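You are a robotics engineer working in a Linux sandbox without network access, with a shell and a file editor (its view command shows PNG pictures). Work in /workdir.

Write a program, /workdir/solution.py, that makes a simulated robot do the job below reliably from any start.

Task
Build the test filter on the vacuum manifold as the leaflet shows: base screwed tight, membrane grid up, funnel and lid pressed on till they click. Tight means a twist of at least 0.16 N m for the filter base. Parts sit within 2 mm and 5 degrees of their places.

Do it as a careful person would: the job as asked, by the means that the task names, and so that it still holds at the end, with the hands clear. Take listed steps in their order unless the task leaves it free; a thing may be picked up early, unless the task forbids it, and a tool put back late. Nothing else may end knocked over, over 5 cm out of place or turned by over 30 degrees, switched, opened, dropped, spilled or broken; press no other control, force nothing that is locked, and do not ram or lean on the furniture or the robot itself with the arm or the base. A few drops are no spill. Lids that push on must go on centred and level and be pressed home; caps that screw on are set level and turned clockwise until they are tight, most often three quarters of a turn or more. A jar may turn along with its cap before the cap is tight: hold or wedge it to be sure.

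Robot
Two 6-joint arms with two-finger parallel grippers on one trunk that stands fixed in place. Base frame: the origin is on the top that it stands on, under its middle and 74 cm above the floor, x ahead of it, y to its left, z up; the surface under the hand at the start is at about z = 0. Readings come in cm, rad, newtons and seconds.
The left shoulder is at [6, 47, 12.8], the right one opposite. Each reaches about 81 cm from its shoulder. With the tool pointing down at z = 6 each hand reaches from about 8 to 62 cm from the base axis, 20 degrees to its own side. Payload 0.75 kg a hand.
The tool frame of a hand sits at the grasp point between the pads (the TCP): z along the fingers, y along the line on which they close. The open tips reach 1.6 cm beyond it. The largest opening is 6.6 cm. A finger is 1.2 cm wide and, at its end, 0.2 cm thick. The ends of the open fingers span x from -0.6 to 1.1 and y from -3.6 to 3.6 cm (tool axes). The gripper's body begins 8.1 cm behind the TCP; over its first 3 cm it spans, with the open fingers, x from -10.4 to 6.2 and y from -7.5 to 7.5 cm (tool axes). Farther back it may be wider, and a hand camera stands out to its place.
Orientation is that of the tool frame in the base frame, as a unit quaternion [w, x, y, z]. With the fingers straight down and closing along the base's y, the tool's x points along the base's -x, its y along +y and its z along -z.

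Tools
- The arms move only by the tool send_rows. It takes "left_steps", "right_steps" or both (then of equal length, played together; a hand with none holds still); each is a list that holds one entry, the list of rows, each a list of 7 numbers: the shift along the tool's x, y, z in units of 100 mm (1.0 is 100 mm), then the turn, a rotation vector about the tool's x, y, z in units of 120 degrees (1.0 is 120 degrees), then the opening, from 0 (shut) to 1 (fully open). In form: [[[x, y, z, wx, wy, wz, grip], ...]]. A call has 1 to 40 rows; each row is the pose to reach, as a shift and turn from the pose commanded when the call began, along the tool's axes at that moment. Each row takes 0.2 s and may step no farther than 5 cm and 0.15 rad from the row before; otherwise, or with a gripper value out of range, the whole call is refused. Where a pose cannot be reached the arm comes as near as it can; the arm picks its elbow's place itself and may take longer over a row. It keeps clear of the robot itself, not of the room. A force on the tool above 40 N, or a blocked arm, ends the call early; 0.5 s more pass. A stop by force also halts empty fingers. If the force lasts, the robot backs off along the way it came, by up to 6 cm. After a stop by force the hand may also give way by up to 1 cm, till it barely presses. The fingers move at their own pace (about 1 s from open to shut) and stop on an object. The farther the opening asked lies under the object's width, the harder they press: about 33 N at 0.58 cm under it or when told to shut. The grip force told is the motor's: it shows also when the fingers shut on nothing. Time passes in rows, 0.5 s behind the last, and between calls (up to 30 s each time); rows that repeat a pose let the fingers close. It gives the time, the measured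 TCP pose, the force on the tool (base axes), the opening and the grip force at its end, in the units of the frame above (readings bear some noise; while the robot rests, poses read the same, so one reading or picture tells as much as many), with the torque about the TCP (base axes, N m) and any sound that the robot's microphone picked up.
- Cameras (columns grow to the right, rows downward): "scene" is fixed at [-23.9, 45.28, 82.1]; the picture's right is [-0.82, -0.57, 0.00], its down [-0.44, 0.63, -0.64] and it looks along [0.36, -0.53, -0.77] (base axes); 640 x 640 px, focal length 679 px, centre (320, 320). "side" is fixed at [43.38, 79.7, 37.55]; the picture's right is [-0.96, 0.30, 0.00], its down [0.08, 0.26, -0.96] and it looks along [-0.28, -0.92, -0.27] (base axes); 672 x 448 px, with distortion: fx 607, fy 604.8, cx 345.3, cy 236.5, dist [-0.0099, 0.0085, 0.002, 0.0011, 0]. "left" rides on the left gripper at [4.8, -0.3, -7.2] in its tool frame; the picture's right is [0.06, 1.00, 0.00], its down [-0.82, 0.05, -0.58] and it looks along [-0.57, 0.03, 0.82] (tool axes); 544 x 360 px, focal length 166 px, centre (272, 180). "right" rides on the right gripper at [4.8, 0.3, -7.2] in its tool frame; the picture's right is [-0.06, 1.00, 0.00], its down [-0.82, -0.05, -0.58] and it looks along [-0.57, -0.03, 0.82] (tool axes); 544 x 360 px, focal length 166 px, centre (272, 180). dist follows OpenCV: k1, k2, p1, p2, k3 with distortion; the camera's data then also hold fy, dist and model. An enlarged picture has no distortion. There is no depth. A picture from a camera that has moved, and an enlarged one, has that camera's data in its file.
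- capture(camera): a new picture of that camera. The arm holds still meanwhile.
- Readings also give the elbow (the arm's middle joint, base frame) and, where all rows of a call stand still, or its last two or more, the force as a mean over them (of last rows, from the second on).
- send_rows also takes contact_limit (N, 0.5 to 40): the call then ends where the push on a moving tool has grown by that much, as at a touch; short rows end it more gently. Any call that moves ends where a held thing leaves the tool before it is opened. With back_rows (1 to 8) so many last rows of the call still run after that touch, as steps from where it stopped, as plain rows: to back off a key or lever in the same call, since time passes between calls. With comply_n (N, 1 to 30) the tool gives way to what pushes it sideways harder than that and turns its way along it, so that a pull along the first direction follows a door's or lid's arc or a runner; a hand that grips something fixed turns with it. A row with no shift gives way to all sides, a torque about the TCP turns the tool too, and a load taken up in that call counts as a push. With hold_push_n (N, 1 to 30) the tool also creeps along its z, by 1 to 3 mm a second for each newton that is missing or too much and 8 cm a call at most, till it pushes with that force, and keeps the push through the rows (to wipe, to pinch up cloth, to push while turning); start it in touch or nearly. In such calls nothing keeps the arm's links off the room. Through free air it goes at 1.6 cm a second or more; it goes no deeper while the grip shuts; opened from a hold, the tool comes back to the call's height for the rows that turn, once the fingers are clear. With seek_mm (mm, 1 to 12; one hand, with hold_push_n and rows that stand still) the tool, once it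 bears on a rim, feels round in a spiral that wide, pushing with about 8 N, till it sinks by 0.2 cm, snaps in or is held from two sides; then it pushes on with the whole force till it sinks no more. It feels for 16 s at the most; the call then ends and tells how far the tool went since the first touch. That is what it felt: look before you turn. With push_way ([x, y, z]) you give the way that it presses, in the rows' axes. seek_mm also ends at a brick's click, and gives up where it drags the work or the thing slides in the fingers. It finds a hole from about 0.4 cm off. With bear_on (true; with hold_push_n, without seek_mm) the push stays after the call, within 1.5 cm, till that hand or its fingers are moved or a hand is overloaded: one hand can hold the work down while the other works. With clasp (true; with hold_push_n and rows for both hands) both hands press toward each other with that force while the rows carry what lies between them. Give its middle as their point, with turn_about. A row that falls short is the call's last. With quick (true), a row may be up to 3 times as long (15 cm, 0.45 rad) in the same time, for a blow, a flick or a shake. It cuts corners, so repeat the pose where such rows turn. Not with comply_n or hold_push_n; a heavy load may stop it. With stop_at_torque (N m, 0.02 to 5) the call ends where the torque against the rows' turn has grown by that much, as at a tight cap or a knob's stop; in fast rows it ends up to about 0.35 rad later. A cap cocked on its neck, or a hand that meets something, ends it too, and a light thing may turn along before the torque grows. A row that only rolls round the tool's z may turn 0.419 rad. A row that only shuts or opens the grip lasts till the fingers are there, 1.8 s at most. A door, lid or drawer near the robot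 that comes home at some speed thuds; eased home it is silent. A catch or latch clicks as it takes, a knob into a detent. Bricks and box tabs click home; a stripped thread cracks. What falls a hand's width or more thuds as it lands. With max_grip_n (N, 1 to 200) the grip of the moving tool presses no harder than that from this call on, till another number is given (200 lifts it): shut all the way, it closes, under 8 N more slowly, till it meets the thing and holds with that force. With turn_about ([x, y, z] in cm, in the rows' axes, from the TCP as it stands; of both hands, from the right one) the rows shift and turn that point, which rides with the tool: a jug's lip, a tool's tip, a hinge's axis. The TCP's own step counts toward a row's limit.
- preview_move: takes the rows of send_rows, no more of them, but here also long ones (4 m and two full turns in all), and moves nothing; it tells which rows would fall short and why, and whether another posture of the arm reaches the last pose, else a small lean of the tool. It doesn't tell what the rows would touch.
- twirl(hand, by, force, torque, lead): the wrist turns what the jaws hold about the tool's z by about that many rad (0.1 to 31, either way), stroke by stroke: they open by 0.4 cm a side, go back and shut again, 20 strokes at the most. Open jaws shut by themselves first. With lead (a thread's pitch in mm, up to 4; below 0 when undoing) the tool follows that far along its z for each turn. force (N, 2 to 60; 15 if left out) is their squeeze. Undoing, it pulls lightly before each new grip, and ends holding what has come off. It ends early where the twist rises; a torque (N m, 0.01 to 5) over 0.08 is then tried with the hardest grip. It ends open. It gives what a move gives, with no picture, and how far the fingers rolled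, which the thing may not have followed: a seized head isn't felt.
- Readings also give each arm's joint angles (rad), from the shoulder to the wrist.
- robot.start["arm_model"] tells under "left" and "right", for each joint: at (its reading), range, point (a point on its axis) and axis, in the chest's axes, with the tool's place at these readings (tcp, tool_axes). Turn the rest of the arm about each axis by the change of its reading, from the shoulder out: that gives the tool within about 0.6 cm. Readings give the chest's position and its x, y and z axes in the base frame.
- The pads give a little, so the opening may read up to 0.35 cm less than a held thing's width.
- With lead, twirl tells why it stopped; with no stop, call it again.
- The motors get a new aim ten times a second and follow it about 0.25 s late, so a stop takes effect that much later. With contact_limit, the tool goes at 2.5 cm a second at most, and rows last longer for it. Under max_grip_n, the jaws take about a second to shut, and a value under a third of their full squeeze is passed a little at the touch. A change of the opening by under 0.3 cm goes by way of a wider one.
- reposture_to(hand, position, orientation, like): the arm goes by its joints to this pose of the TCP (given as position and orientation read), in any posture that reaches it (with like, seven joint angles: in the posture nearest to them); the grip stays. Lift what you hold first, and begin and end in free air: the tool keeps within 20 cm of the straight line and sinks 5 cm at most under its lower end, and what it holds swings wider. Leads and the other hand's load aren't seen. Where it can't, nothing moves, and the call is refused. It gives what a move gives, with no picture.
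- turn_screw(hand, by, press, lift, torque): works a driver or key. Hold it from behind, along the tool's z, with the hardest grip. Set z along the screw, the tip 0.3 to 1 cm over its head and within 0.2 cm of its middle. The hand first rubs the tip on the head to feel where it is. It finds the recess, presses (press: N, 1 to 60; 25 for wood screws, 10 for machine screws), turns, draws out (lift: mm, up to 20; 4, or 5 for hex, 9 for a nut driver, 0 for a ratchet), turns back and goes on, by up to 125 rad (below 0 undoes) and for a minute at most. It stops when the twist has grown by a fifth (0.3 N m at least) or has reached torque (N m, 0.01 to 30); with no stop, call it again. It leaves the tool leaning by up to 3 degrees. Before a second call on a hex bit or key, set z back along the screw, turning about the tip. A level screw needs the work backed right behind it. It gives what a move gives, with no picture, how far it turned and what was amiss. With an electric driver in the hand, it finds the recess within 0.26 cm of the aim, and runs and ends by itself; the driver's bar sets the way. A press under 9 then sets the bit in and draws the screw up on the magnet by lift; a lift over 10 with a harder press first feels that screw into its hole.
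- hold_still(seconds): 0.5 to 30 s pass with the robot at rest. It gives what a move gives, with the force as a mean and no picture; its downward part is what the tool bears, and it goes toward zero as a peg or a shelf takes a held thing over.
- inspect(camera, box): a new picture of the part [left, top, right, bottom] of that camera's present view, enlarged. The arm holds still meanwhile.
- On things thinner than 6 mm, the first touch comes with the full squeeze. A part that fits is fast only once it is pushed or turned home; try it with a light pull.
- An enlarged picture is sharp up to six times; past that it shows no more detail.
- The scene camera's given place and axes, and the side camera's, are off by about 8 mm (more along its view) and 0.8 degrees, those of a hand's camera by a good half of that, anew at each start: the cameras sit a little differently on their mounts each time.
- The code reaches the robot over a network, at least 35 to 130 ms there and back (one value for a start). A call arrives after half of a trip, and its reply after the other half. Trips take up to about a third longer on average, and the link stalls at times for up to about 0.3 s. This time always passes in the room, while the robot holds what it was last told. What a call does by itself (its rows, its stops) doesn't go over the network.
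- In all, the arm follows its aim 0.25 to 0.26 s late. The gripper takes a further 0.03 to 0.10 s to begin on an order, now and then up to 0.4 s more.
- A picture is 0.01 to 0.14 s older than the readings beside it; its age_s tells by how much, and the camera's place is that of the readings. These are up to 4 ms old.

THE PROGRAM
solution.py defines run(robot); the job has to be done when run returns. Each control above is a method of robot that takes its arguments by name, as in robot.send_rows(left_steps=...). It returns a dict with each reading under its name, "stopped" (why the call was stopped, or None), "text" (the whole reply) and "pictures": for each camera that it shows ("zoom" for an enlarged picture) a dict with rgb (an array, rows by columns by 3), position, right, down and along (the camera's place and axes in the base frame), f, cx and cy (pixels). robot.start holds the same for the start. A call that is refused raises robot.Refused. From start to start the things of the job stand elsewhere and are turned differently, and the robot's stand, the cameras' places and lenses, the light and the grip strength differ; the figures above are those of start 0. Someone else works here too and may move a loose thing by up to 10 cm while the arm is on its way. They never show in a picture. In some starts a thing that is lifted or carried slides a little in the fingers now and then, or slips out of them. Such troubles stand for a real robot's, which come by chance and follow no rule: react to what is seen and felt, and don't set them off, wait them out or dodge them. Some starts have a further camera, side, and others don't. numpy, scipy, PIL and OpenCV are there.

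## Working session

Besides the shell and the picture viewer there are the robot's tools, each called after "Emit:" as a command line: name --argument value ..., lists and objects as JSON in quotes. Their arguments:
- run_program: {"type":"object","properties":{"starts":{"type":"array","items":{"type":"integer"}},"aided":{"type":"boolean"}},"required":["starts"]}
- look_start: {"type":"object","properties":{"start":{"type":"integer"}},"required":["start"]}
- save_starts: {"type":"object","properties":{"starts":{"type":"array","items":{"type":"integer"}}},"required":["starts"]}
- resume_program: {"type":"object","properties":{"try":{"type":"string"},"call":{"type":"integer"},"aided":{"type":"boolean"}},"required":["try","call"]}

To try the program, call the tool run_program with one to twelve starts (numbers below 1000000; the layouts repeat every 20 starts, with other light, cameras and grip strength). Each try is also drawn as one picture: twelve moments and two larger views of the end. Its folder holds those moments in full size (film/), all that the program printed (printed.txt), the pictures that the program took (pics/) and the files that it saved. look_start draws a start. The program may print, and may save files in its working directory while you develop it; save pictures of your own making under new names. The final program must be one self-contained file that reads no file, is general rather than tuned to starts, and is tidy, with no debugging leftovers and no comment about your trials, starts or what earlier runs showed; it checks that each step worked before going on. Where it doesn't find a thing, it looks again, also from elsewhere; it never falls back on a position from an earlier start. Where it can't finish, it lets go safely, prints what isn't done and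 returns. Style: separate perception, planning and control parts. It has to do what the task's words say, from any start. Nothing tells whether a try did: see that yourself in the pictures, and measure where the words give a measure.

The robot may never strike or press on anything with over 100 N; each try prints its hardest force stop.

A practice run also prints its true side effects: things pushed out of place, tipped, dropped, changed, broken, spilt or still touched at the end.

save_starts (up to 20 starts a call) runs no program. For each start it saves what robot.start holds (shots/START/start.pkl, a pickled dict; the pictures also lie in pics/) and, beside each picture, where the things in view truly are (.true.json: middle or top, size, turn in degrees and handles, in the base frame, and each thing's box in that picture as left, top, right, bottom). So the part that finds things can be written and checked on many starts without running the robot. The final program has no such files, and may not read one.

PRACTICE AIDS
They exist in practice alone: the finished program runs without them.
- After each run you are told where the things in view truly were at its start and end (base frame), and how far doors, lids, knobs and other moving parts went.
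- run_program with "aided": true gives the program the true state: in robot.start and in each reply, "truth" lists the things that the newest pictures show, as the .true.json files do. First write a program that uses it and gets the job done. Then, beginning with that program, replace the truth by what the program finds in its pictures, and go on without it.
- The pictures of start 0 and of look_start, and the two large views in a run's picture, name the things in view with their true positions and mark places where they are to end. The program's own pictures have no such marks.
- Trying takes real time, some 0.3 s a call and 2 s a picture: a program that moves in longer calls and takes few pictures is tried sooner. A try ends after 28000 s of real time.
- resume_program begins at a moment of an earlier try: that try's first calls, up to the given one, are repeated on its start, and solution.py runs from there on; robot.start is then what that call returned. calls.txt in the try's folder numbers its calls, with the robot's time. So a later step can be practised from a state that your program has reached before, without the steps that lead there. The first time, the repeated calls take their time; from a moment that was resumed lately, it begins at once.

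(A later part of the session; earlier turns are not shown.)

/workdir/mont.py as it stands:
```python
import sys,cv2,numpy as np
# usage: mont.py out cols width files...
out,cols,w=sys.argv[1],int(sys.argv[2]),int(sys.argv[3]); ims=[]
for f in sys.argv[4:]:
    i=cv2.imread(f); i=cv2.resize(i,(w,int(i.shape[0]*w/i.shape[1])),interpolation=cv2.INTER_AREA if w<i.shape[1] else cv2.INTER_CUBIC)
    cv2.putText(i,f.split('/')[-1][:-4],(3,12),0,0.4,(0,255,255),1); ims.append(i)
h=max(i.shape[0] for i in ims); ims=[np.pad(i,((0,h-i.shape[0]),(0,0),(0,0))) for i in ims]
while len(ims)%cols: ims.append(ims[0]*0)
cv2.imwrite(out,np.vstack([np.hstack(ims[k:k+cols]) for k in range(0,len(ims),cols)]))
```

```bash
cd /workdir; awk -F'[][]' '$2>=255 && $2<=300' runs/018_start11/log.txt | cut -c1-170 | head -80; cat shots/0/*scene*.true.json 2>/dev/null | head -0; ls shots/0 shots/0/pics; ls start0 start0/pics
```

```text
[255]       . l 2 [1.63, 24.68, 2.17] [0.1, -1.2, -6.6] [-0.2, 0.09, 0.0] 4.04
[256]       . l 1 [1.58, 24.32, 2.28] [-0.4, 2.0, -4.0] [0.2, -0.07, -0.03] 4.04
[257]       . l 2 [1.65, 24.04, 3.06] [-0.8, -0.7, -7.7] [-0.22, -0.03, 0.0] 4.04
[258]       . l 1 [1.6, 24.11, 3.82] [0.5, -0.6, -7.7] [-0.23, 0.07, -0.03] 4.04
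[258]    settle 4 err mm [ 0.5 -0.1 -2.3] deg 0.5
[259]    f047_disc_measure_hold sup 0.95 n 54 pos [ 1.63 23.96  1.78] d [ 0.03 -0.06 -0.  ] tilt [-2.5  2.4] T[3.0, 24.8] z1.8 tilt0 yaw-144.0
[259]    hold [-0.2   0.04  2.05] [ 1.4 -0.3] 4.04
[259] set_on
[261]       . l 23 [16.6, 4.21, 17.23] [-2.9, 9.9, -4.0] [-0.21, -0.11, 0.0] 4.04
[262]    f048_manifold_measure_seat sup 1.00 n 101 pos [16.49  3.01  0.21] d [-0.04 -0.17  0.07] tilt [-3.7  1.5] 
[263]    f049_disc_measure_hold sup 0.70 n 39 pos [16.62  4.03 15.25] d [-0.02 -0.02  0.07] tilt [-4.8  1.9] T[17.7, 5.0] z15.0 tilt1 yaw-43.0
[263]    hold [-0.16  0.03  1.98] [ 1.7 -0.3] 4.04
[264]    f050_manifold_measure_seat sup 1.00 n 102 pos [16.49  3.02  0.2 ] d [ 0.01  0.01 -0.01] tilt [-3.5  1.3] 
[265]       . l 1 [16.77, 4.13, 17.28] [-3.9, 9.6, -4.0] [-0.23, 0.07, 0.05] 4.04
[266]       . l 1 [16.85, 4.08, 16.86] [-1.3, 6.6, 0.1] [0.2, 0.12, 0.02] 4.04
[267]       . l 1 [17.05, 3.85, 16.64] [-0.8, -0.4, 3.8] [0.21, 0.09, 0.0] 4.04
[268]       . l 1 [17.04, 3.86, 16.53] [0.2, 0.4, 1.9] [-0.21, -0.04, 0.01] 4.04
[269]       . l 1 [16.93, 4.04, 16.26] [1.5, -3.9, 1.2] [0.0, 0.02, -0.03] 4.04
[270]       . l 1 [16.9, 4.23, 15.82] [1.0, -3.1, 3.1] [0.17, 0.11, -0.03] 4.04
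[271]       . l 1 [16.91, 4.1, 15.56] [0.5, 0.3, 4.2] [0.19, 0.12, -0.03] 4.04
[272]       . l 1 [16.87, 4.13, 15.21] [1.2, -0.7, 3.3] [0.21, 0.12, 0.01] 4.04
[273]       . l 1 [16.89, 4.05, 14.69] [0.3, -1.0, 3.1] [0.23, 0.09, 0.03] 4.04
[274]       . l 1 [16.89, 4.01, 14.35] [0.7, -0.8, 3.7] [0.17, 0.12, -0.02] 4.04
[274]    settle 10 err mm [-0.1 -0.6  0.7] deg 0.3
[275]    f051_disc_measure_hold sup 0.75 n 41 pos [16.88  3.9  12.36] d [-0.07 -0.01  0.  ] tilt [-3.6  1.2] T[18.0, 4.9] z12.1 tilt0 yaw-43.0
[275]    hold [-0.12  0.02  1.95] [ 1.8 -0.1] 4.04
[276]    f052_manifold_measure_seat sup 1.00 n 95 pos [16.57  3.22  0.12] d [ 0.08  0.2  -0.08] tilt [-3.5  1.5] 
[277]       . l 1 [16.87, 4.01, 13.81] [-0.6, -0.7, 3.5] [0.23, 0.0, -0.04] 4.04
[278]       . l 1 [16.91, 4.06, 13.51] [0.4, -1.4, 4.9] [0.24, 0.0, -0.03] 4.04
[278]    settle 2 err mm [-0.2 -0.2  1. ] deg 0.6
[279]    f053_disc_measure_hold sup 0.80 n 44 pos [16.91  3.94 11.56] d [-0.02 -0.01 -0.01] tilt [-3.9  1.1] T[18.0, 4.9] z11.3 tilt0 yaw-43.0
[279]    hold [-0.13  0.02  1.96] [ 2.  -0.1] 4.04
[280]    f054_manifold_measure_seat sup 1.00 n 91 pos [16.62  3.28  0.17] d [0.05 0.05 0.05] tilt [-3.5  1.5] 
[281]       . l 1 [16.94, 4.08, 13.25] [-0.9, 1.9, 1.8] [-0.02, -0.03, 0.02] 4.04
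[282]       . l 1 [16.89, 4.11, 13.16] [0.0, -0.1, 3.8] [0.16, -0.02, 0.0] 4.04
[283]       . l 1 [16.92, 4.11, 13.05] [-0.5, -0.7, 4.6] [0.23, 0.04, 0.01] 4.04
[283]    settle 3 err mm [0.3 0.5 0.2] deg 0.2
[284]    f055_disc_measure_hold sup 0.78 n 43 pos [16.89  3.98 11.15] d [-0.05 -0.02  0.06] tilt [-3.2  1.6] T[18.0, 5.0] z10.8 tilt1 yaw-43.0
[284]    hold [-0.12  0.02  1.9 ] [ 1.9 -0.5] 4.04
[285]    f056_manifold_measure_seat sup 1.00 n 88 pos [16.64  3.27  0.16] d [ 0.02 -0.01 -0.01] tilt [-3.4  1.4] 
[285] misfit [0.06 0.03 0.3 ] [-0.3 -0.1] T[18.0, 5.0] z10.8 tilt1 yaw-43.0
[286] CALL  {'hold_push_n': 3}   [16.96, 4.1, 12.95] [-1.3, 1.6, 7.8] [0.03, -0.05, -0.04] 4.04
[287]    f057_disc_measure_hold sup 0.78 n 43 pos [16.94  4.   11.07] d [-0.02 -0.    0.02] tilt [-3.   1.5] T[18.0, 5.0] z10.8 tilt1 yaw-43.0
[287]    hold [-0.11  0.02  1.89] [ 2.  -0.6] 4.04
[288]    f058_manifold_measure_seat sup 1.00 n 88 pos [16.67  3.3   0.16] d [0.03 0.03 0.  ] tilt [-3.5  1.4] 
[288] misfit [0.05 0.   0.22] [-0.4 -0. ] T[18.0, 5.0] z10.8 tilt1 yaw-43.0
[288] release
[289]       . l 3 [16.96, 3.99, 12.83] [-1.4, 1.6, 1.8] [-0.23, -0.11, 0.01] 6.56
[290]       . l 1 [16.89, 4.24, 12.84] [-2.3, 7.3, -2.9] [-0.19, -0.09, -0.03] 6.56
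[291]       . l 1 [16.92, 4.09, 13.41] [-2.2, 9.1, -2.3] [-0.23, -0.07, 0.01] 6.56
[292]       . l 1 [16.96, 3.94, 13.9] [-2.6, 8.2, -2.6] [-0.19, -0.06, 0.0] 6.56
[293]       . l 1 [17.02, 3.96, 14.04] [-0.1, -0.1, -0.2] [0.19, 0.02, -0.01] 6.56
[294]       . l 1 [17.04, 3.96, 14.24] [-1.2, 4.4, -4.3] [-0.2, -0.11, 0.0] 6.56
[295]       . l 1 [17.0, 4.02, 14.27] [-0.3, -0.2, -4.9] [-0.21, -0.04, 0.03] 6.56
[296]       . l 1 [16.95, 4.04, 14.43] [0.9, -0.6, -4.8] [-0.26, -0.04, -0.02] 6.56
[297]       . l 1 [16.96, 3.95, 14.93] [1.0, -0.4, -4.8] [-0.18, -0.14, 0.03] 6.56
[297]    settle 8 err mm [ 0.  -0.4 -1. ] deg 0.5
[298]    f059_manifold_measure_seat sup 1.00 n 95 pos [16.58  3.13  0.24] d [-0.09 -0.16  0.07] tilt [-3.7  1.5] 
[299]    f060_disc_find_on_stack sup 0.85 n 63 pos [16.83  3.85 11.11] d [-0.03  0.03  0.18] tilt [-3.3 -2.3] T[18.0, 5.0] z10.7 tilt0 yaw-43.0
[299] PLACED [0.02 0.03 0.18] [-0.5  3.7] snaps 0 T[18.0, 5.0] z10.7 tilt0 yaw-43.0
[299] ===== membrane ring T[15.5, -18.4] z0.0 tilt0 yaw-47.0
[300] seen {'lid': [16.0, 34.4], 'ring': [14.0, -20.0], 'funnel': [2.4, 9.6]}
shots/0:
pics
start.pkl

shots/0/pics:
000_left.json
000_left.png
000_left.true.json
000_right.json
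000_right.png
000_right.true.json
000_scene.json
000_scene.png
000_scene.true.json
000_side.json
000_side.png
000_side.true.json
start0:
pics

start0/pics:
000_left.json
000_left.png
000_right.json
000_right.png
000_scene.json
000_scene.png
000_side.json
000_side.png
```

```bash
cd /workdir; grep -a -l "stop_at_torque" runs/01[0-8]*/log.txt runs/01[0-8]*/printed.txt 2>/dev/null; grep -a -h "stop_at_torque" runs/01[0-8]*/log.txt | cut -c1-260 | head -20; grep -a -h -i "crack" runs/*/log.txt | head; cat runs/018_start11/printed.txt; ls runs/018_start11 | grep -v "^f[0-9]"
```

```text
runs/017_start0/log.txt
runs/017_start10/log.txt
runs/017_start14/log.txt
[118] CALL  {'stop_at_torque': 0.22}   [17.51, -4.42, 10.58] [2.0, 4.5, 12.1] [-0.34, 0.02, 0.08] 5.47
[154] CALL  {'stop_at_torque': 0.22}   [17.55, -4.47, 10.47] [-1.9, -5.1, 2.0] [0.31, -0.3, 0.07] 5.48
[190] CALL  {'stop_at_torque': 0.22}   [17.56, -4.47, 10.29] [0.4, 0.3, 7.9] [-0.07, 0.19, 0.06] 5.45
[226] CALL  {'stop_at_torque': 0.22} STOP stopped in row 4 (right hand): the torque grew by the amount asked; the commanded pose is now the measured one  [17.56, -4.49, 10.0] [0.3, 4.1, 2.0] [-0.45, -0.06, -0.12] 5.39
[295] CALL  {'stop_at_torque': 0.22} STOP stopped in row 4 (right hand): the torque grew by the amount asked; the commanded pose is now the measured one  [17.45, -4.45, 10.21] [0.4, 2.0, 2.6] [-0.17, -0.04, -0.07] 5.47
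[362] CALL  {'stop_at_torque': 0.22} STOP stopped in row 4 (right hand): the torque grew by the amount asked; the commanded pose is now the measured one  [17.57, -4.47, 10.15] [0.2, 2.4, 2.4] [-0.27, -0.09, -0.16] 5.5
[432] CALL  {'stop_at_torque': 0.22} STOP stopped in row 4 (right hand): the torque grew by the amount asked; the commanded pose is now the measured one  [17.5, -4.48, 10.12] [0.9, 3.2, 2.3] [-0.23, -0.07, -0.11] 5.46
[505] CALL  {'stop_at_torque': 0.22} STOP stopped in row 4 (right hand): the torque grew by the amount asked; the commanded pose is now the measured one  [17.52, -4.46, 10.2] [-0.1, 2.9, 2.8] [0.1, -0.09, -0.12] 5.49
[583] CALL  {'stop_at_torque': 0.22} STOP stopped in row 4 (right hand): the torque grew by the amount asked; the commanded pose is now the measured one  [17.64, -4.48, 10.2] [-0.3, 3.9, 1.7] [-0.33, -0.11, -0.21] 5.45
[670] CALL  {'stop_at_torque': 0.22} STOP stopped in row 4 (right hand): the torque grew by the amount asked; the commanded pose is now the measured one  [17.45, -4.48, 10.27] [0.6, 3.4, 1.6] [-0.37, -0.07, -0.21] 5.49
[736] CALL  {'stop_at_torque': 0.22} STOP stopped in row 4 (right hand): the torque grew by the amount asked; the commanded pose is now the measured one  [17.53, -4.45, 10.2] [0.9, 2.9, 3.8] [-0.13, -0.11, -0.21] 5.47
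[804] CALL  {'stop_at_torque': 0.22} STOP stopped in row 4 (right hand): the torque grew by the amount asked; the commanded pose is now the measured one  [17.57, -4.48, 10.15] [1.3, 3.9, 2.7] [-0.34, -0.06, -0.22] 5.46
[871] CALL  {'stop_at_torque': 0.22} STOP stopped in row 4 (right hand): the torque grew by the amount asked; the commanded pose is now the measured one  [17.55, -4.48, 10.09] [0.5, 4.3, 2.4] [-0.37, -0.1, -0.22] 5.45
[943] CALL  {'stop_at_torque': 0.22} STOP stopped in row 4 (right hand): the torque grew by the amount asked; the commanded pose is now the measured one  [17.57, -4.47, 9.98] [1.3, 3.0, 1.4] [-0.19, -0.02, -0.12] 5.43
[1009] CALL  {'stop_at_torque': 0.22} STOP stopped in row 4 (right hand): the torque grew by the amount asked; the commanded pose is now the measured one  [17.53, -4.46, 10.2] [0.8, 2.8, 2.4] [-0.22, -0.06, -0.11] 5.47
[122] CALL  {'stop_at_torque': 0.22}   [18.33, -5.08, 10.47] [0.1, 0.3, 3.4] [0.03, -0.22, 0.06] 5.49
[158] CALL  {'stop_at_torque': 0.22}   [18.24, -5.03, 10.34] [-1.9, -3.3, 2.1] [0.24, -0.34, 0.07] 5.41
[194] CALL  {'stop_at_torque': 0.22}   [18.26, -5.02, 10.37] [-0.6, -2.9, 0.6] [0.27, -0.01, 0.08] 5.47
[230] CALL  {'stop_at_torque': 0.22}   [18.3, -5.07, 10.36] [-0.7, -1.6, 4.2] [0.16, -0.26, 0.09] 5.49
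[271] CALL  {'stop_at_torque': 0.22}   [18.31, -5.07, 10.16] [0.2, 1.9, 6.3] [-0.01, -0.1, 0.05] 5.48
filter base: it has been moved
filter funnel: it does not sit right
The filter is built.
calls.txt
film
film.png
log.txt
pics
printed.txt
solution.py
```

```bash
cd /workdir; for s in 7 14 2 10 4 5 6 8 9; do echo "--- $s"; grep -aE "=====|!!!|PLACED|heard" runs/018_start$s/log.txt | sed -E 's/^\[[0-9]+\] //; s/T\[.*//' | cut -c1-80 | grep -v "=====" | sort | uniq -c | sort -rn | head -9; done; grep -n "stop_at_torque" -B6 -A3 runs/017_start0/solution.py | head -30
```

```text
--- 7
      8 !!! install it was not found
      4 !!! install it is not to be had where it was seen
--- 14
      7 !!! install it does not sit right
      4 !!! measure_hold it is not in the fingers as it was
      1 PLACED [0.04 0.09 0.34] [ 0.2 -0.4] snaps 1 
      1 PLACED [0.03 0.09 0.35] [ 0.1 -0.4] snaps 1 
      1 PLACED [0.03 0.08 0.35] [ 0.2 -0.5] snaps 1 
      1 PLACED [0.03 0.05 0.21] [-0.7  3.3] snaps 0 
      1 PLACED [0.02 0.1  0.34] [ 0.1 -0.4] snaps 1 
      1 PLACED [0.02 0.01 0.16] [-0.1 -0.3] snaps 0 
      1 PLACED [0.01 0.11 0.34] [ 0.1 -0.4] snaps 1 
--- 2
      9 !!! install it was not found
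      3 !!! install it is not to be had where it was seen
--- 10
     10 !!! measure_hold it is not in the fingers as it was
      1 PLACED [0.03 0.01 0.16] [-0.  -0.2] snaps 0 
      1 !!! grasp stopped in row 3 (right hand): the force on the tool changed by as muc
      1 !!! grasp it is not seen clearly
--- 4
     13 !!! measure_hold it is not in the fingers as it was
--- 5
     12 !!! set_on it has not entered its seat
      1 PLACED [ 0.05 -0.03  0.21] [ 0.1 -0.1] snaps 0 
--- 6
     11 !!! set_on it has not entered its seat
      1 PLACED [ 0.04 -0.03  0.14] [-0.  -0.3] snaps 0 
      1 !!! grasp stopped in row 3 (right hand): the force on the tool changed by as muc
--- 8
     11 !!! measure_hold it is not in the fingers as it was
      1 PLACED [ 0.04 -0.01  0.13] [-0.  -0.5] snaps 0 
      1 !!! grasp it is not seen clearly
--- 9
     12 !!! measure_hold it is not in the fingers as it was
      1 PLACED [ 0.03 -0.    0.15] [-0.  -0.4] snaps 0 
822-        self.note(self.link.call("twirl", hand=self.hand, by=angle, force=15, torque=torque, lead=2.0 * np.sign(angle)))
823-        self.opening = 1.0
824-
825-    def meets_twist(self, torque):
826-        """Turns what it holds slowly clockwise; tells whether that torque has come against it."""
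827-        path = [self.pose @ make_pose(rotation=turn(UP * 0.015 * row)) for row in range(1, 41)]
828:        return "torque" in (self.send(path, self.pose, stop_at_torque=torque)["stopped"] or "")
829-
830-    # ---- looking ----------------------------------------------------------------------
831-
```

```bash
cd /workdir; for s in 7 2; do echo "--- $s"; grep -av "      \. " runs/018_start$s/log.txt | head -42 | cut -c1-190; done
```

```text
--- 7
[0] prepare
[3]    f001_calibrate_prepare sup 1.00 n 96 pos [21.46 42.9  29.29] d [ 0.47  0.11 -0.62] tilt [179.4  -2.6] 
[6]    f002_calibrate_prepare sup 1.00 n 96 pos [ 21.04 -42.76  30.15] d [-0.25 -0.48  0.04] tilt [173.1 -48.8] 
[11]    f003_manifold_prepare sup 1.00 n 149 pos [11.92  5.15 -0.05] d [ 0.12  0.35 -0.05] tilt [-0.1  0.5] 
[11] seen {'base': [20.4, 5.2], 'lid': [30.0, -8.4], 'ring': [29.6, 22.0], 'funnel': [28.0, -21.2], 'disc': [14.8, 29.6]}
[11] seen {'base': [20.4, 5.2], 'lid': [30.0, -8.4], 'ring': [29.6, 22.0]}
[11] seen {'base': [20.4, 4.9]}
[11] ===== filter base T[20.6, 4.8] z0.0 tilt0 yaw36.0
[12] seen {'base': [20.4, 5.2], 'lid': [30.0, -8.4], 'ring': [29.6, 22.0], 'funnel': [28.0, -21.2]}
[15] over left [20.42  4.9   0.  ] yaw -176 lean 0 2 calls
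[16] seen {'base': [20.9, 4.7], 'lid': [30.4, -8.8]}
[17]    f004_base_pick_up sup 0.92 n 153 pos [20.84  4.78  0.15] d [-0.08  0.13  0.15] tilt [-0.2 -0.3] T[20.6, 4.8] z0.0 tilt0 yaw36.0
[17] grasp
[19]    f005_base_aim sup 0.90 n 151 pos [20.79  4.79  0.13] d [-0.06  0.01 -0.02] tilt [-0.2 -0.3] T[20.6, 4.8] z0.0 tilt0 yaw36.0
[22]    settle 3 err mm [0.6 1.2 2. ] deg 0.5
[23]    f006_base_aim sup 0.89 n 150 pos [20.78  4.76  0.12] d [-0.01 -0.03 -0.  ] tilt [-0.1 -0.3] T[20.6, 4.8] z0.0 tilt0 yaw36.0
[28]    settle 5 err mm [ 0.2 -0.6  1.3] deg 0.2
[29]    f007_base_aim sup 0.92 n 151 pos [20.76  4.75  0.12] d [-0.01 -0.02  0.  ] tilt [-0.1 -0.3] T[20.6, 4.8] z0.0 tilt0 yaw36.0
[35]    settle 6 err mm [-0.2 -0.4 -1.4] deg 0.5
[36]    f008_base_aim sup 0.93 n 152 pos [20.79  4.77  0.13] d [0.03 0.02 0.  ] tilt [-0.1 -0.3] T[20.6, 4.8] z0.0 tilt0 yaw36.0
[37]    settle 1 err mm [-0.5 -0.3 -1.4] deg 0.5
[38]    f009_base_aim sup 0.93 n 152 pos [20.8   4.76  0.13] d [ 0.   -0.    0.01] tilt [-0.1 -0.3] T[20.6, 4.8] z0.0 tilt0 yaw36.0
[43]    settle 5 err mm [ 0.4 -0.   0.1] deg 0.6
[44]    f010_base_aim sup 0.93 n 144 pos [20.79  4.77  0.11] d [-0.    0.   -0.02] tilt [-0.1 -0.3] T[20.6, 4.8] z0.0 tilt0 yaw36.0
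[45]    settle 1 err mm [-0.1  0.1 -0.7] deg 0.6
[46]    f011_base_aim sup 0.92 n 142 pos [20.76  4.77  0.13] d [-0.04  0.    0.02] tilt [-0.  -0.3] T[20.6, 4.8] z0.0 tilt0 yaw36.0
[50]    settle 4 err mm [-0.5  0.  -0.1] deg 0.3
[51]    f012_base_aim sup 0.95 n 146 pos [20.77  4.76  0.12] d [ 0.01 -0.01 -0.  ] tilt [-0.  -0.3] T[20.6, 4.8] z0.0 tilt0 yaw36.0
[56]    settle 4 err mm [ 0.2 -0.6 -1.9] deg 0.6
[57]    f013_base_measure_hold sup 0.93 n 126 pos [20.77  4.58  1.91] d [-0.   -0.14 -0.02] tilt [0.6 0.2] T[20.6, 4.6] z1.8 tilt1 yaw36.0
[57]    hold [-0.05  0.02  2.66] [ 0.3 -0.2] 5.48
[57] set_on
[60]    f014_manifold_measure_seat sup 1.00 n 98 pos [11.93  5.18 -0.06] d [ 0.01  0.03 -0.01] tilt [-0.2  0.6] 
[61]    f015_base_measure_hold sup 0.92 n 125 pos [12.18  5.29 12.68] d [ 0.01  0.   -0.03] tilt [-1.1  0.1] T[12.1, 5.1] z12.5 tilt1 yaw-148.0
[61]    hold [-0.05  0.01  2.67] [ 0.2 -0. ] 5.48
[62]    f016_manifold_measure_seat sup 1.00 n 98 pos [11.94  5.18 -0.04] d [ 0.   -0.01  0.02] tilt [-0.1  0.6] 
[77]    settle 15 err mm [-0.  -0.3  0.2] deg 0.4
[78]    f017_base_measure_hold sup 0.79 n 106 pos [12.1   5.19  9.92] d [ 0.02  0.01 -0.01] tilt [0.1 0.9] T[12.1, 5.0] z9.8 tilt0 yaw-148.0
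[78]    hold [-0.04  0.    2.67] [-0.   0.1] 5.48
[79]    f018_manifold_measure_seat sup 1.00 n 86 pos [11.97  5.15 -0.03] d [ 0.03 -0.02  0.01] tilt [-0.1  0.6] 
[82]    settle 3 err mm [0.  0.1 1.3] deg 0.5
[83]    f019_base_measure_hold sup 0.78 n 106 pos [12.1   5.18  9.28] d [ 0.01  0.02 -0.02] tilt [-0.4  0.5] T[12.0, 5.0] z9.2 tilt0 yaw-148.0
--- 2
[0] prepare
[3]    f001_calibrate_prepare sup 1.00 n 96 pos [21.51 42.78 29.24] d [ 0.42  0.49 -0.77] tilt [ -53.3 -171.2] 
[6]    f002_calibrate_prepare sup 1.00 n 96 pos [ 21.7  -42.37  29.46] d [ 0.44 -0.15 -0.63] tilt [175.   40.5] 
[11]    f003_manifold_prepare sup 1.00 n 150 pos [12.27  4.31 -0.32] d [ 0.27 -0.09 -0.32] tilt [-0.9 -1. ] 
[11] seen {'base': [17.2, 20.0], 'lid': [22.0, -9.2], 'ring': [8.4, 21.6], 'funnel': [7.2, -12.4], 'disc': [19.6, 6.0]}
[11] seen {'base': [17.2, 20.0], 'lid': [22.0, -9.2], 'ring': [8.4, 21.6], 'funnel': [7.2, -12.4], 'disc': [19.6, 6.0]}
[11] seen {'lid': [22.8, -9.7], 'disc': [20.3, 5.6]}
[11] ===== filter base T[17.5, 21.3] z0.0 tilt0 yaw28.0
[12] seen {'base': [17.2, 20.0], 'lid': [22.0, -9.2], 'ring': [8.4, 21.6], 'funnel': [7.2, -12.4], 'disc': [19.6, 6.0]}
[15] over left [17.2 20.   0. ] yaw -82 lean 0 2 calls
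[16] seen {'base': [17.7, 21.0], 'ring': [8.7, 22.2], 'disc': [20.0, 6.2]}
[17]    f004_base_pick_up sup 0.86 n 146 pos [17.65 21.16 -0.01] d [-0.05  0.16 -0.01] tilt [-0.  -0.4] T[17.5, 21.3] z0.0 tilt0 yaw28.0
[17] grasp
[19]    f005_base_aim sup 0.92 n 153 pos [17.62 21.19 -0.04] d [-0.03  0.03 -0.03] tilt [ 0.1 -0.5] T[17.5, 21.3] z0.0 tilt0 yaw28.0
[23]    settle 4 err mm [ 0.7 -0.   1.3] deg 0.1
[24]    f006_base_aim sup 0.89 n 151 pos [17.57 21.18 -0.03] d [-0.05 -0.01  0.01] tilt [-0.  -0.5] T[17.5, 21.3] z0.0 tilt0 yaw28.0
[28]    settle 4 err mm [-0.2 -0.5  1.7] deg 0.3
[29]    f007_base_aim sup 0.93 n 157 pos [17.52 21.18 -0.05] d [-0.05 -0.01 -0.02] tilt [-0.  -0.4] T[17.5, 21.3] z0.0 tilt0 yaw28.0
[32]    settle 3 err mm [-0.2  0.1  1. ] deg 0.5
[33]    f008_base_aim sup 0.90 n 141 pos [17.52 21.18 -0.07] d [ 0.01 -0.   -0.02] tilt [ 0.  -0.4] T[17.5, 21.3] z0.0 tilt0 yaw28.0
[38]    settle 5 err mm [-0.1  0.2 -0.8] deg 0.3
[39]    f009_base_aim sup 0.94 n 145 pos [17.51 21.18 -0.06] d [-0.01  0.    0.02] tilt [-0.  -0.4] T[17.5, 21.3] z0.0 tilt0 yaw28.0
[43]    settle 3 err mm [ 0.1 -0.4 -0.2] deg 0.7
[44]    f010_base_measure_hold sup 0.96 n 129 pos [17.57 21.14  1.91] d [ 0.05 -0.03 -0.01] tilt [ 0.5 -0.2] T[17.5, 21.2] z2.0 tilt1 yaw28.0
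[44]    hold [-0.13  0.03  2.58] [ 0.2 -0. ] 5.49
[44] set_on
[47]    f011_manifold_measure_seat sup 1.00 n 101 pos [12.18  4.39 -0.2 ] d [-0.09  0.08  0.12] tilt [-1.1 -1. ] 
[48]    f012_base_measure_hold sup 0.87 n 117 pos [12.37  4.08 13.08] d [ 0.02  0.   -0.03] tilt [-2.6 -1.9] T[12.4, 4.5] z13.1 tilt2 yaw110.0
[48]    hold [-0.15  0.03  2.61] [0.4 0. ] 5.49
[49]    f013_manifold_measure_seat sup 1.00 n 103 pos [12.18  4.39 -0.21] d [-0.   -0.   -0.01] tilt [-1.1 -1. ] 
[58]    settle 9 err mm [0.6 0.2 0.2] deg 0.3
[59]    f014_base_measure_hold sup 0.83 n 111 pos [12.05  4.69  9.75] d [ 0.01  0.02 -0.  ] tilt [-1. -1.] T[12.1, 5.1] z9.8 tilt0 yaw111.0
[59]    hold [-0.14  0.03  2.6 ] [0.3 0.1] 5.49
[60]    f015_manifold_measure_seat sup 1.00 n 83 pos [12.12  4.46 -0.2 ] d [-0.06  0.07  0.01] tilt [-1.  -0.8] 
[62]    settle 2 err mm [ 0.1 -0.2  0.7] deg 0.3
[63]    f016_base_measure_hold sup 0.83 n 111 pos [12.01  4.64  9.06] d [ 0.01  0.03 -0.  ] tilt [-1. -1.] T[12.1, 5.0] z9.1 tilt0 yaw110.0
[63]    hold [-0.14  0.03  2.6 ] [0.3 0.1] 5.49
[64]    f017_manifold_measure_seat sup 1.00 n 80 pos [12.09  4.47 -0.21] d [-0.03  0.01 -0.  ] tilt [-1.  -0.8] 
[75]    settle 11 err mm [-0.2  0.1 -1. ] deg 0.4
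[76]    f018_base_measure_hold sup 0.87 n 118 pos [11.95  4.68  8.14] d [0.01 0.02 0.  ] tilt [-1.  -0.6] T[12.0, 5.0] z8.2 tilt0 yaw110.0
[76]    hold [-0.14  0.01  2.6 ] [0.2 0.4] 5.51
[77]    f019_manifold_measure_seat sup 1.00 n 78 pos [12.08  4.49 -0.18] d [-0.01  0.02  0.03] tilt [-1. -1.] 
```

```bash
cd /workdir; for s in 7 2; do echo "--- $s"; grep -av "      \. " runs/018_start$s/log.txt | grep -aE "twirl|!!!|=====|find_on_stack|seen" | sed -n 4,16p | cut -c1-210; done; ls runs/018_start7/*find_on_stack*.jpg runs/018_start2/*find_on_stack*.jpg
```

```text
--- 7
[11] ===== filter base T[20.6, 4.8] z0.0 tilt0 yaw36.0
[12] seen {'base': [20.4, 5.2], 'lid': [30.0, -8.4], 'ring': [29.6, 22.0], 'funnel': [28.0, -21.2]}
[16] seen {'base': [20.9, 4.7], 'lid': [30.4, -8.8]}
[97] CALL twirl {'hand': 'left', 'by': 14.0, 'force': 15, 'torque': 0.25, 'lead': np.float64(2.0)}  ['fingers rolled: 7.208', 'strokes: 5'] [12.11, 5.63, 8.78] [0.9, -7.1, 0.1] [0.14, -0.07, 0.02] 6.58
[110]    f026_base_find_on_stack sup 0.34 n 57 pos [12.42  4.86  7.08] d [ 0.41 -0.3  -0.38] tilt [-1.9 -0.3] T[12.0, 5.0] z7.9 tilt0 yaw164.0
[111] seen {'lid': [30.0, -8.4], 'ring': [29.6, 22.4], 'funnel': [28.0, -21.2]}
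[114] seen {'lid': [30.0, -8.4], 'ring': [29.6, 22.0], 'funnel': [28.0, -21.2], 'disc': [15.2, 32.8]}
[117] seen {'base': [7.6, -7.6], 'lid': [30.8, -8.0], 'ring': [30.4, 22.4]}
[121] seen {}
[121] !!! install it is not to be had where it was seen
[130] seen {}
[130] ===== filter base T[12.0, 5.0] z7.9 tilt0 yaw164.0
[131] seen {'lid': [30.0, -8.4], 'ring': [29.6, 22.0], 'funnel': [27.6, -21.2]}
--- 2
[11] ===== filter base T[17.5, 21.3] z0.0 tilt0 yaw28.0
[12] seen {'base': [17.2, 20.0], 'lid': [22.0, -9.2], 'ring': [8.4, 21.6], 'funnel': [7.2, -12.4], 'disc': [19.6, 6.0]}
[16] seen {'base': [17.7, 21.0], 'ring': [8.7, 22.2], 'disc': [20.0, 6.2]}
[81] CALL twirl {'hand': 'left', 'by': 14.0, 'force': 15, 'torque': 0.25, 'lead': np.float64(2.0)}  ['fingers rolled: 4.346', 'strokes: 5'] [12.0, 4.43, 8.91] [0.7, -0.6, 0.2] [-0.21, -0.09, 0.0] 6.6
[95]    f023_base_find_on_stack sup 0.34 n 57 pos [12.46  4.25  7.01] d [ 0.44 -0.28 -0.29] tilt [-2.9 -1.9] T[12.0, 5.0] z8.0 tilt0 yaw-138.0
[96] seen {'lid': [22.0, -9.2], 'ring': [8.4, 21.6], 'funnel': [7.2, -12.4], 'disc': [19.6, 6.0]}
[99] seen {'lid': [22.0, -9.2], 'ring': [8.4, 21.6], 'funnel': [7.2, -12.4], 'disc': [19.6, 6.0]}
[102] seen {'lid': [23.2, -8.0], 'ring': [9.2, 22.8], 'disc': [20.8, 7.2]}
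[107] seen {}
[112] seen {'ring': [9.6, 22.0]}
[117] seen {'lid': [24.4, -12.0]}
[122] seen {'lid': [23.2, -8.8], 'ring': [9.2, 22.4], 'disc': [20.8, 6.0]}
[127] seen {'lid': [24.8, -11.6], 'funnel': [10.4, -15.2]}
runs/018_start2/f023_base_find_on_stack.jpg
runs/018_start7/f026_base_find_on_stack.jpg
```

```bash
cd /workdir; python3 - <<'E'
import re,glob,numpy as np
D={}
for f in glob.glob('runs/01[2-8]*/log.txt'):
    s=f.split('start')[1].split('/')[0]
    for l in open(f,errors='ignore'):
        m=re.search(r'f00([12])_calibrate.* d \[([^\]]*)\]',l)
        if m: D[s,m[1]]=np.array(m[2].split(),float)
A=np.array(list(D.values())); print(len(A),A.mean(0),A.std(0))
H={}
for f in glob.glob('runs/018*/log.txt'):
    L=open(f,errors='ignore').read().split('\n')
    for i,l in enumerate(L):
        m=re.search(r'_(\w+)_measure_hold sup (\S+)',l)
        if m and i+1<len(L) and 'hold [' in L[i+1] and 'settle' in L[i-1] and ' z1.' in l+'' or (m and ' z2.' in l and 'hold [' in L[i+1]):
            H.setdefault(m[1],[]).append(np.array(re.search(r'hold \[([^\]]*)\]',L[i+1])[1].split(),float))
for k,v in H.items(): v=np.array(v); print(k,len(v),v.mean(0).round(2),v.std(0).round(2))
E
```

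```text
24 [ 0.185       0.14083333 -0.07583333] [0.27610385 0.33086902 0.45321   ]
base 16 [-0.06  0.01  2.65] [0.09 0.02 0.06]
disc 20 [0.01 0.   1.9 ] [0.14 0.03 0.1 ]
ring 3 [-0.09  0.01  1.91] [0.06 0.   0.04]
funnel 4 [0.09 0.02 6.02] [0.15 0.03 0.11]
lid 1 [-0.09  0.02  3.04] [0. 0. 0.]
```

```bash
cd /workdir; cat t_eval.py t_bias.py; nproc
```

```text
"""refits saved pictures with the current fitter"""
import sys,glob,re,time,numpy as np,core as C,multiprocessing as mp,cv2
from t_circ import load,ov
cv2.setNumThreads(1)
P={p.name.split()[-1]:p for p in C.PARTS}
def one(f):
    v,d=load(f); w=f.split('/')[-1].split('_')[1]; t=time.process_time()
    shape=(lambda eye:C.plate_contours()) if w=='manifold' else (lambda eye:C.rim_contours(P[w].rims,eye))
    F=C.fit_shape(v,shape,d['guess'],*d['args'],d['hid'])
    return dict(f=f,what=w,ctx=f.split('/')[-1][5+len(w)+1:-3],old=d['support'],sup=F.support,n=F.count,pose=F.pose,oldpose=d['pose'],truth=d['truth'].get(w),tool=d['tool'],call=d['call'],t=time.process_time()-t,hand=d['hand'],cam=d['camera'])
def run(pats):
    fs=sorted(f for p in pats for f in glob.glob(p))
    with mp.Pool() as pool: return pool.map(one,fs,8)
def report(R):
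    for k in sorted({(r['what'],r['ctx']) for r in R}):
        s=np.array([(r['old'],r['sup'],r['t']) for r in R if (r['what'],r['ctx'])==k])
        print(k,len(s),'old',np.percentile(s[:,0],[2,10,50]).round(2),'new',np.percentile(s[:,1],[2,10,50]).round(2),'<.5: %d -> %d'%((s[:,0]<.5).sum(),(s[:,1]<.5).sum()),'t %.2f'%s[:,2].mean())
def worst(R,n=9,out='tmp/m.jpg'):
    import os; seen=set(); fs=[]
    for r in sorted(R,key=lambda r:r['sup']):
        k=(r['f'].split('/')[1],r['what'],r['ctx'])
        if k in seen or r['what']=='manifold': continue
        seen.add(k); v,d=load(r['f']); fs.append('tmp/w_%s_%s_%.2f.jpg'%(k[0],r['f'].split('/')[-1][:9],r['sup'])); ov(v,r['pose'],P[r['what']].rims,fs[-1],100)
        if len(fs)==n: break
    os.system(f'python3 mont.py {out} 3 600 '+' '.join(fs))
if __name__=='__main__':
    R=run(sys.argv[1:]); report(R); worst(R)
    import pickle; pickle.dump(R,open('tmp/R.pk','wb'))
"""vision error against truth for fits near the stack"""
import pickle,sys,numpy as np,core as C
np.set_printoptions(precision=2,suppress=True,linewidth=150)
R=pickle.load(open('tmp/R.pk','rb')); M={}
for r in R:
    if r['what']=='manifold': M.setdefault(r['f'].split('/')[1],[]).append(r)
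out={}
for r in R:
    if r['what']=='manifold' or not r['truth'] or r['sup']<.55: continue
    run=r['f'].split('/')[1]; t=r['truth']
    ms=[m for m in M.get(run,[]) if abs(m['call']-r['call'])<=2 and np.abs(m['tool']-r['tool']).max()<.03]
    if not ms or t['foot_top_z'][0]<7: continue
    m=ms[0]['pose']; c=np.array(t['centre'][:2]); x0=np.array([18 if c[0]>15 else 12,5*np.sign(c[1])])
    Rm=C.turn(C.turn_between(C.UP,m[:3,2])); part=[p for p in C.PARTS if p.name.endswith(r['what'])][0]
    mid=C.apply(r['pose'],[0,0,part.height/2]); e=Rm.T@(mid-m[:3,3])-np.r_[c-x0,t['centre'][2]]
    tl=np.degrees(Rm.T@r['pose'][:3,2])[:2]
    ctx='stack' if 'hold' not in r['ctx'] else 'hand'
    if np.linalg.norm(c-x0)<.6 and t['foot_top_z'][0]<part.seat+part.entry+1.5: out.setdefault((r['what'],ctx),{}).setdefault(run,[]).append(np.r_[e,tl,t['tilt']])
for k,v in sorted(out.items()):
    a=np.vstack([np.median(x,0) for x in v.values()]); print(k,len(a),'mean',a.mean(0),'sd',a.std(0))
    if k[0] in sys.argv[1:]:
        for run,x in v.items(): print('    ',run,len(x),np.median(x,0),np.std(x,0))
2
```

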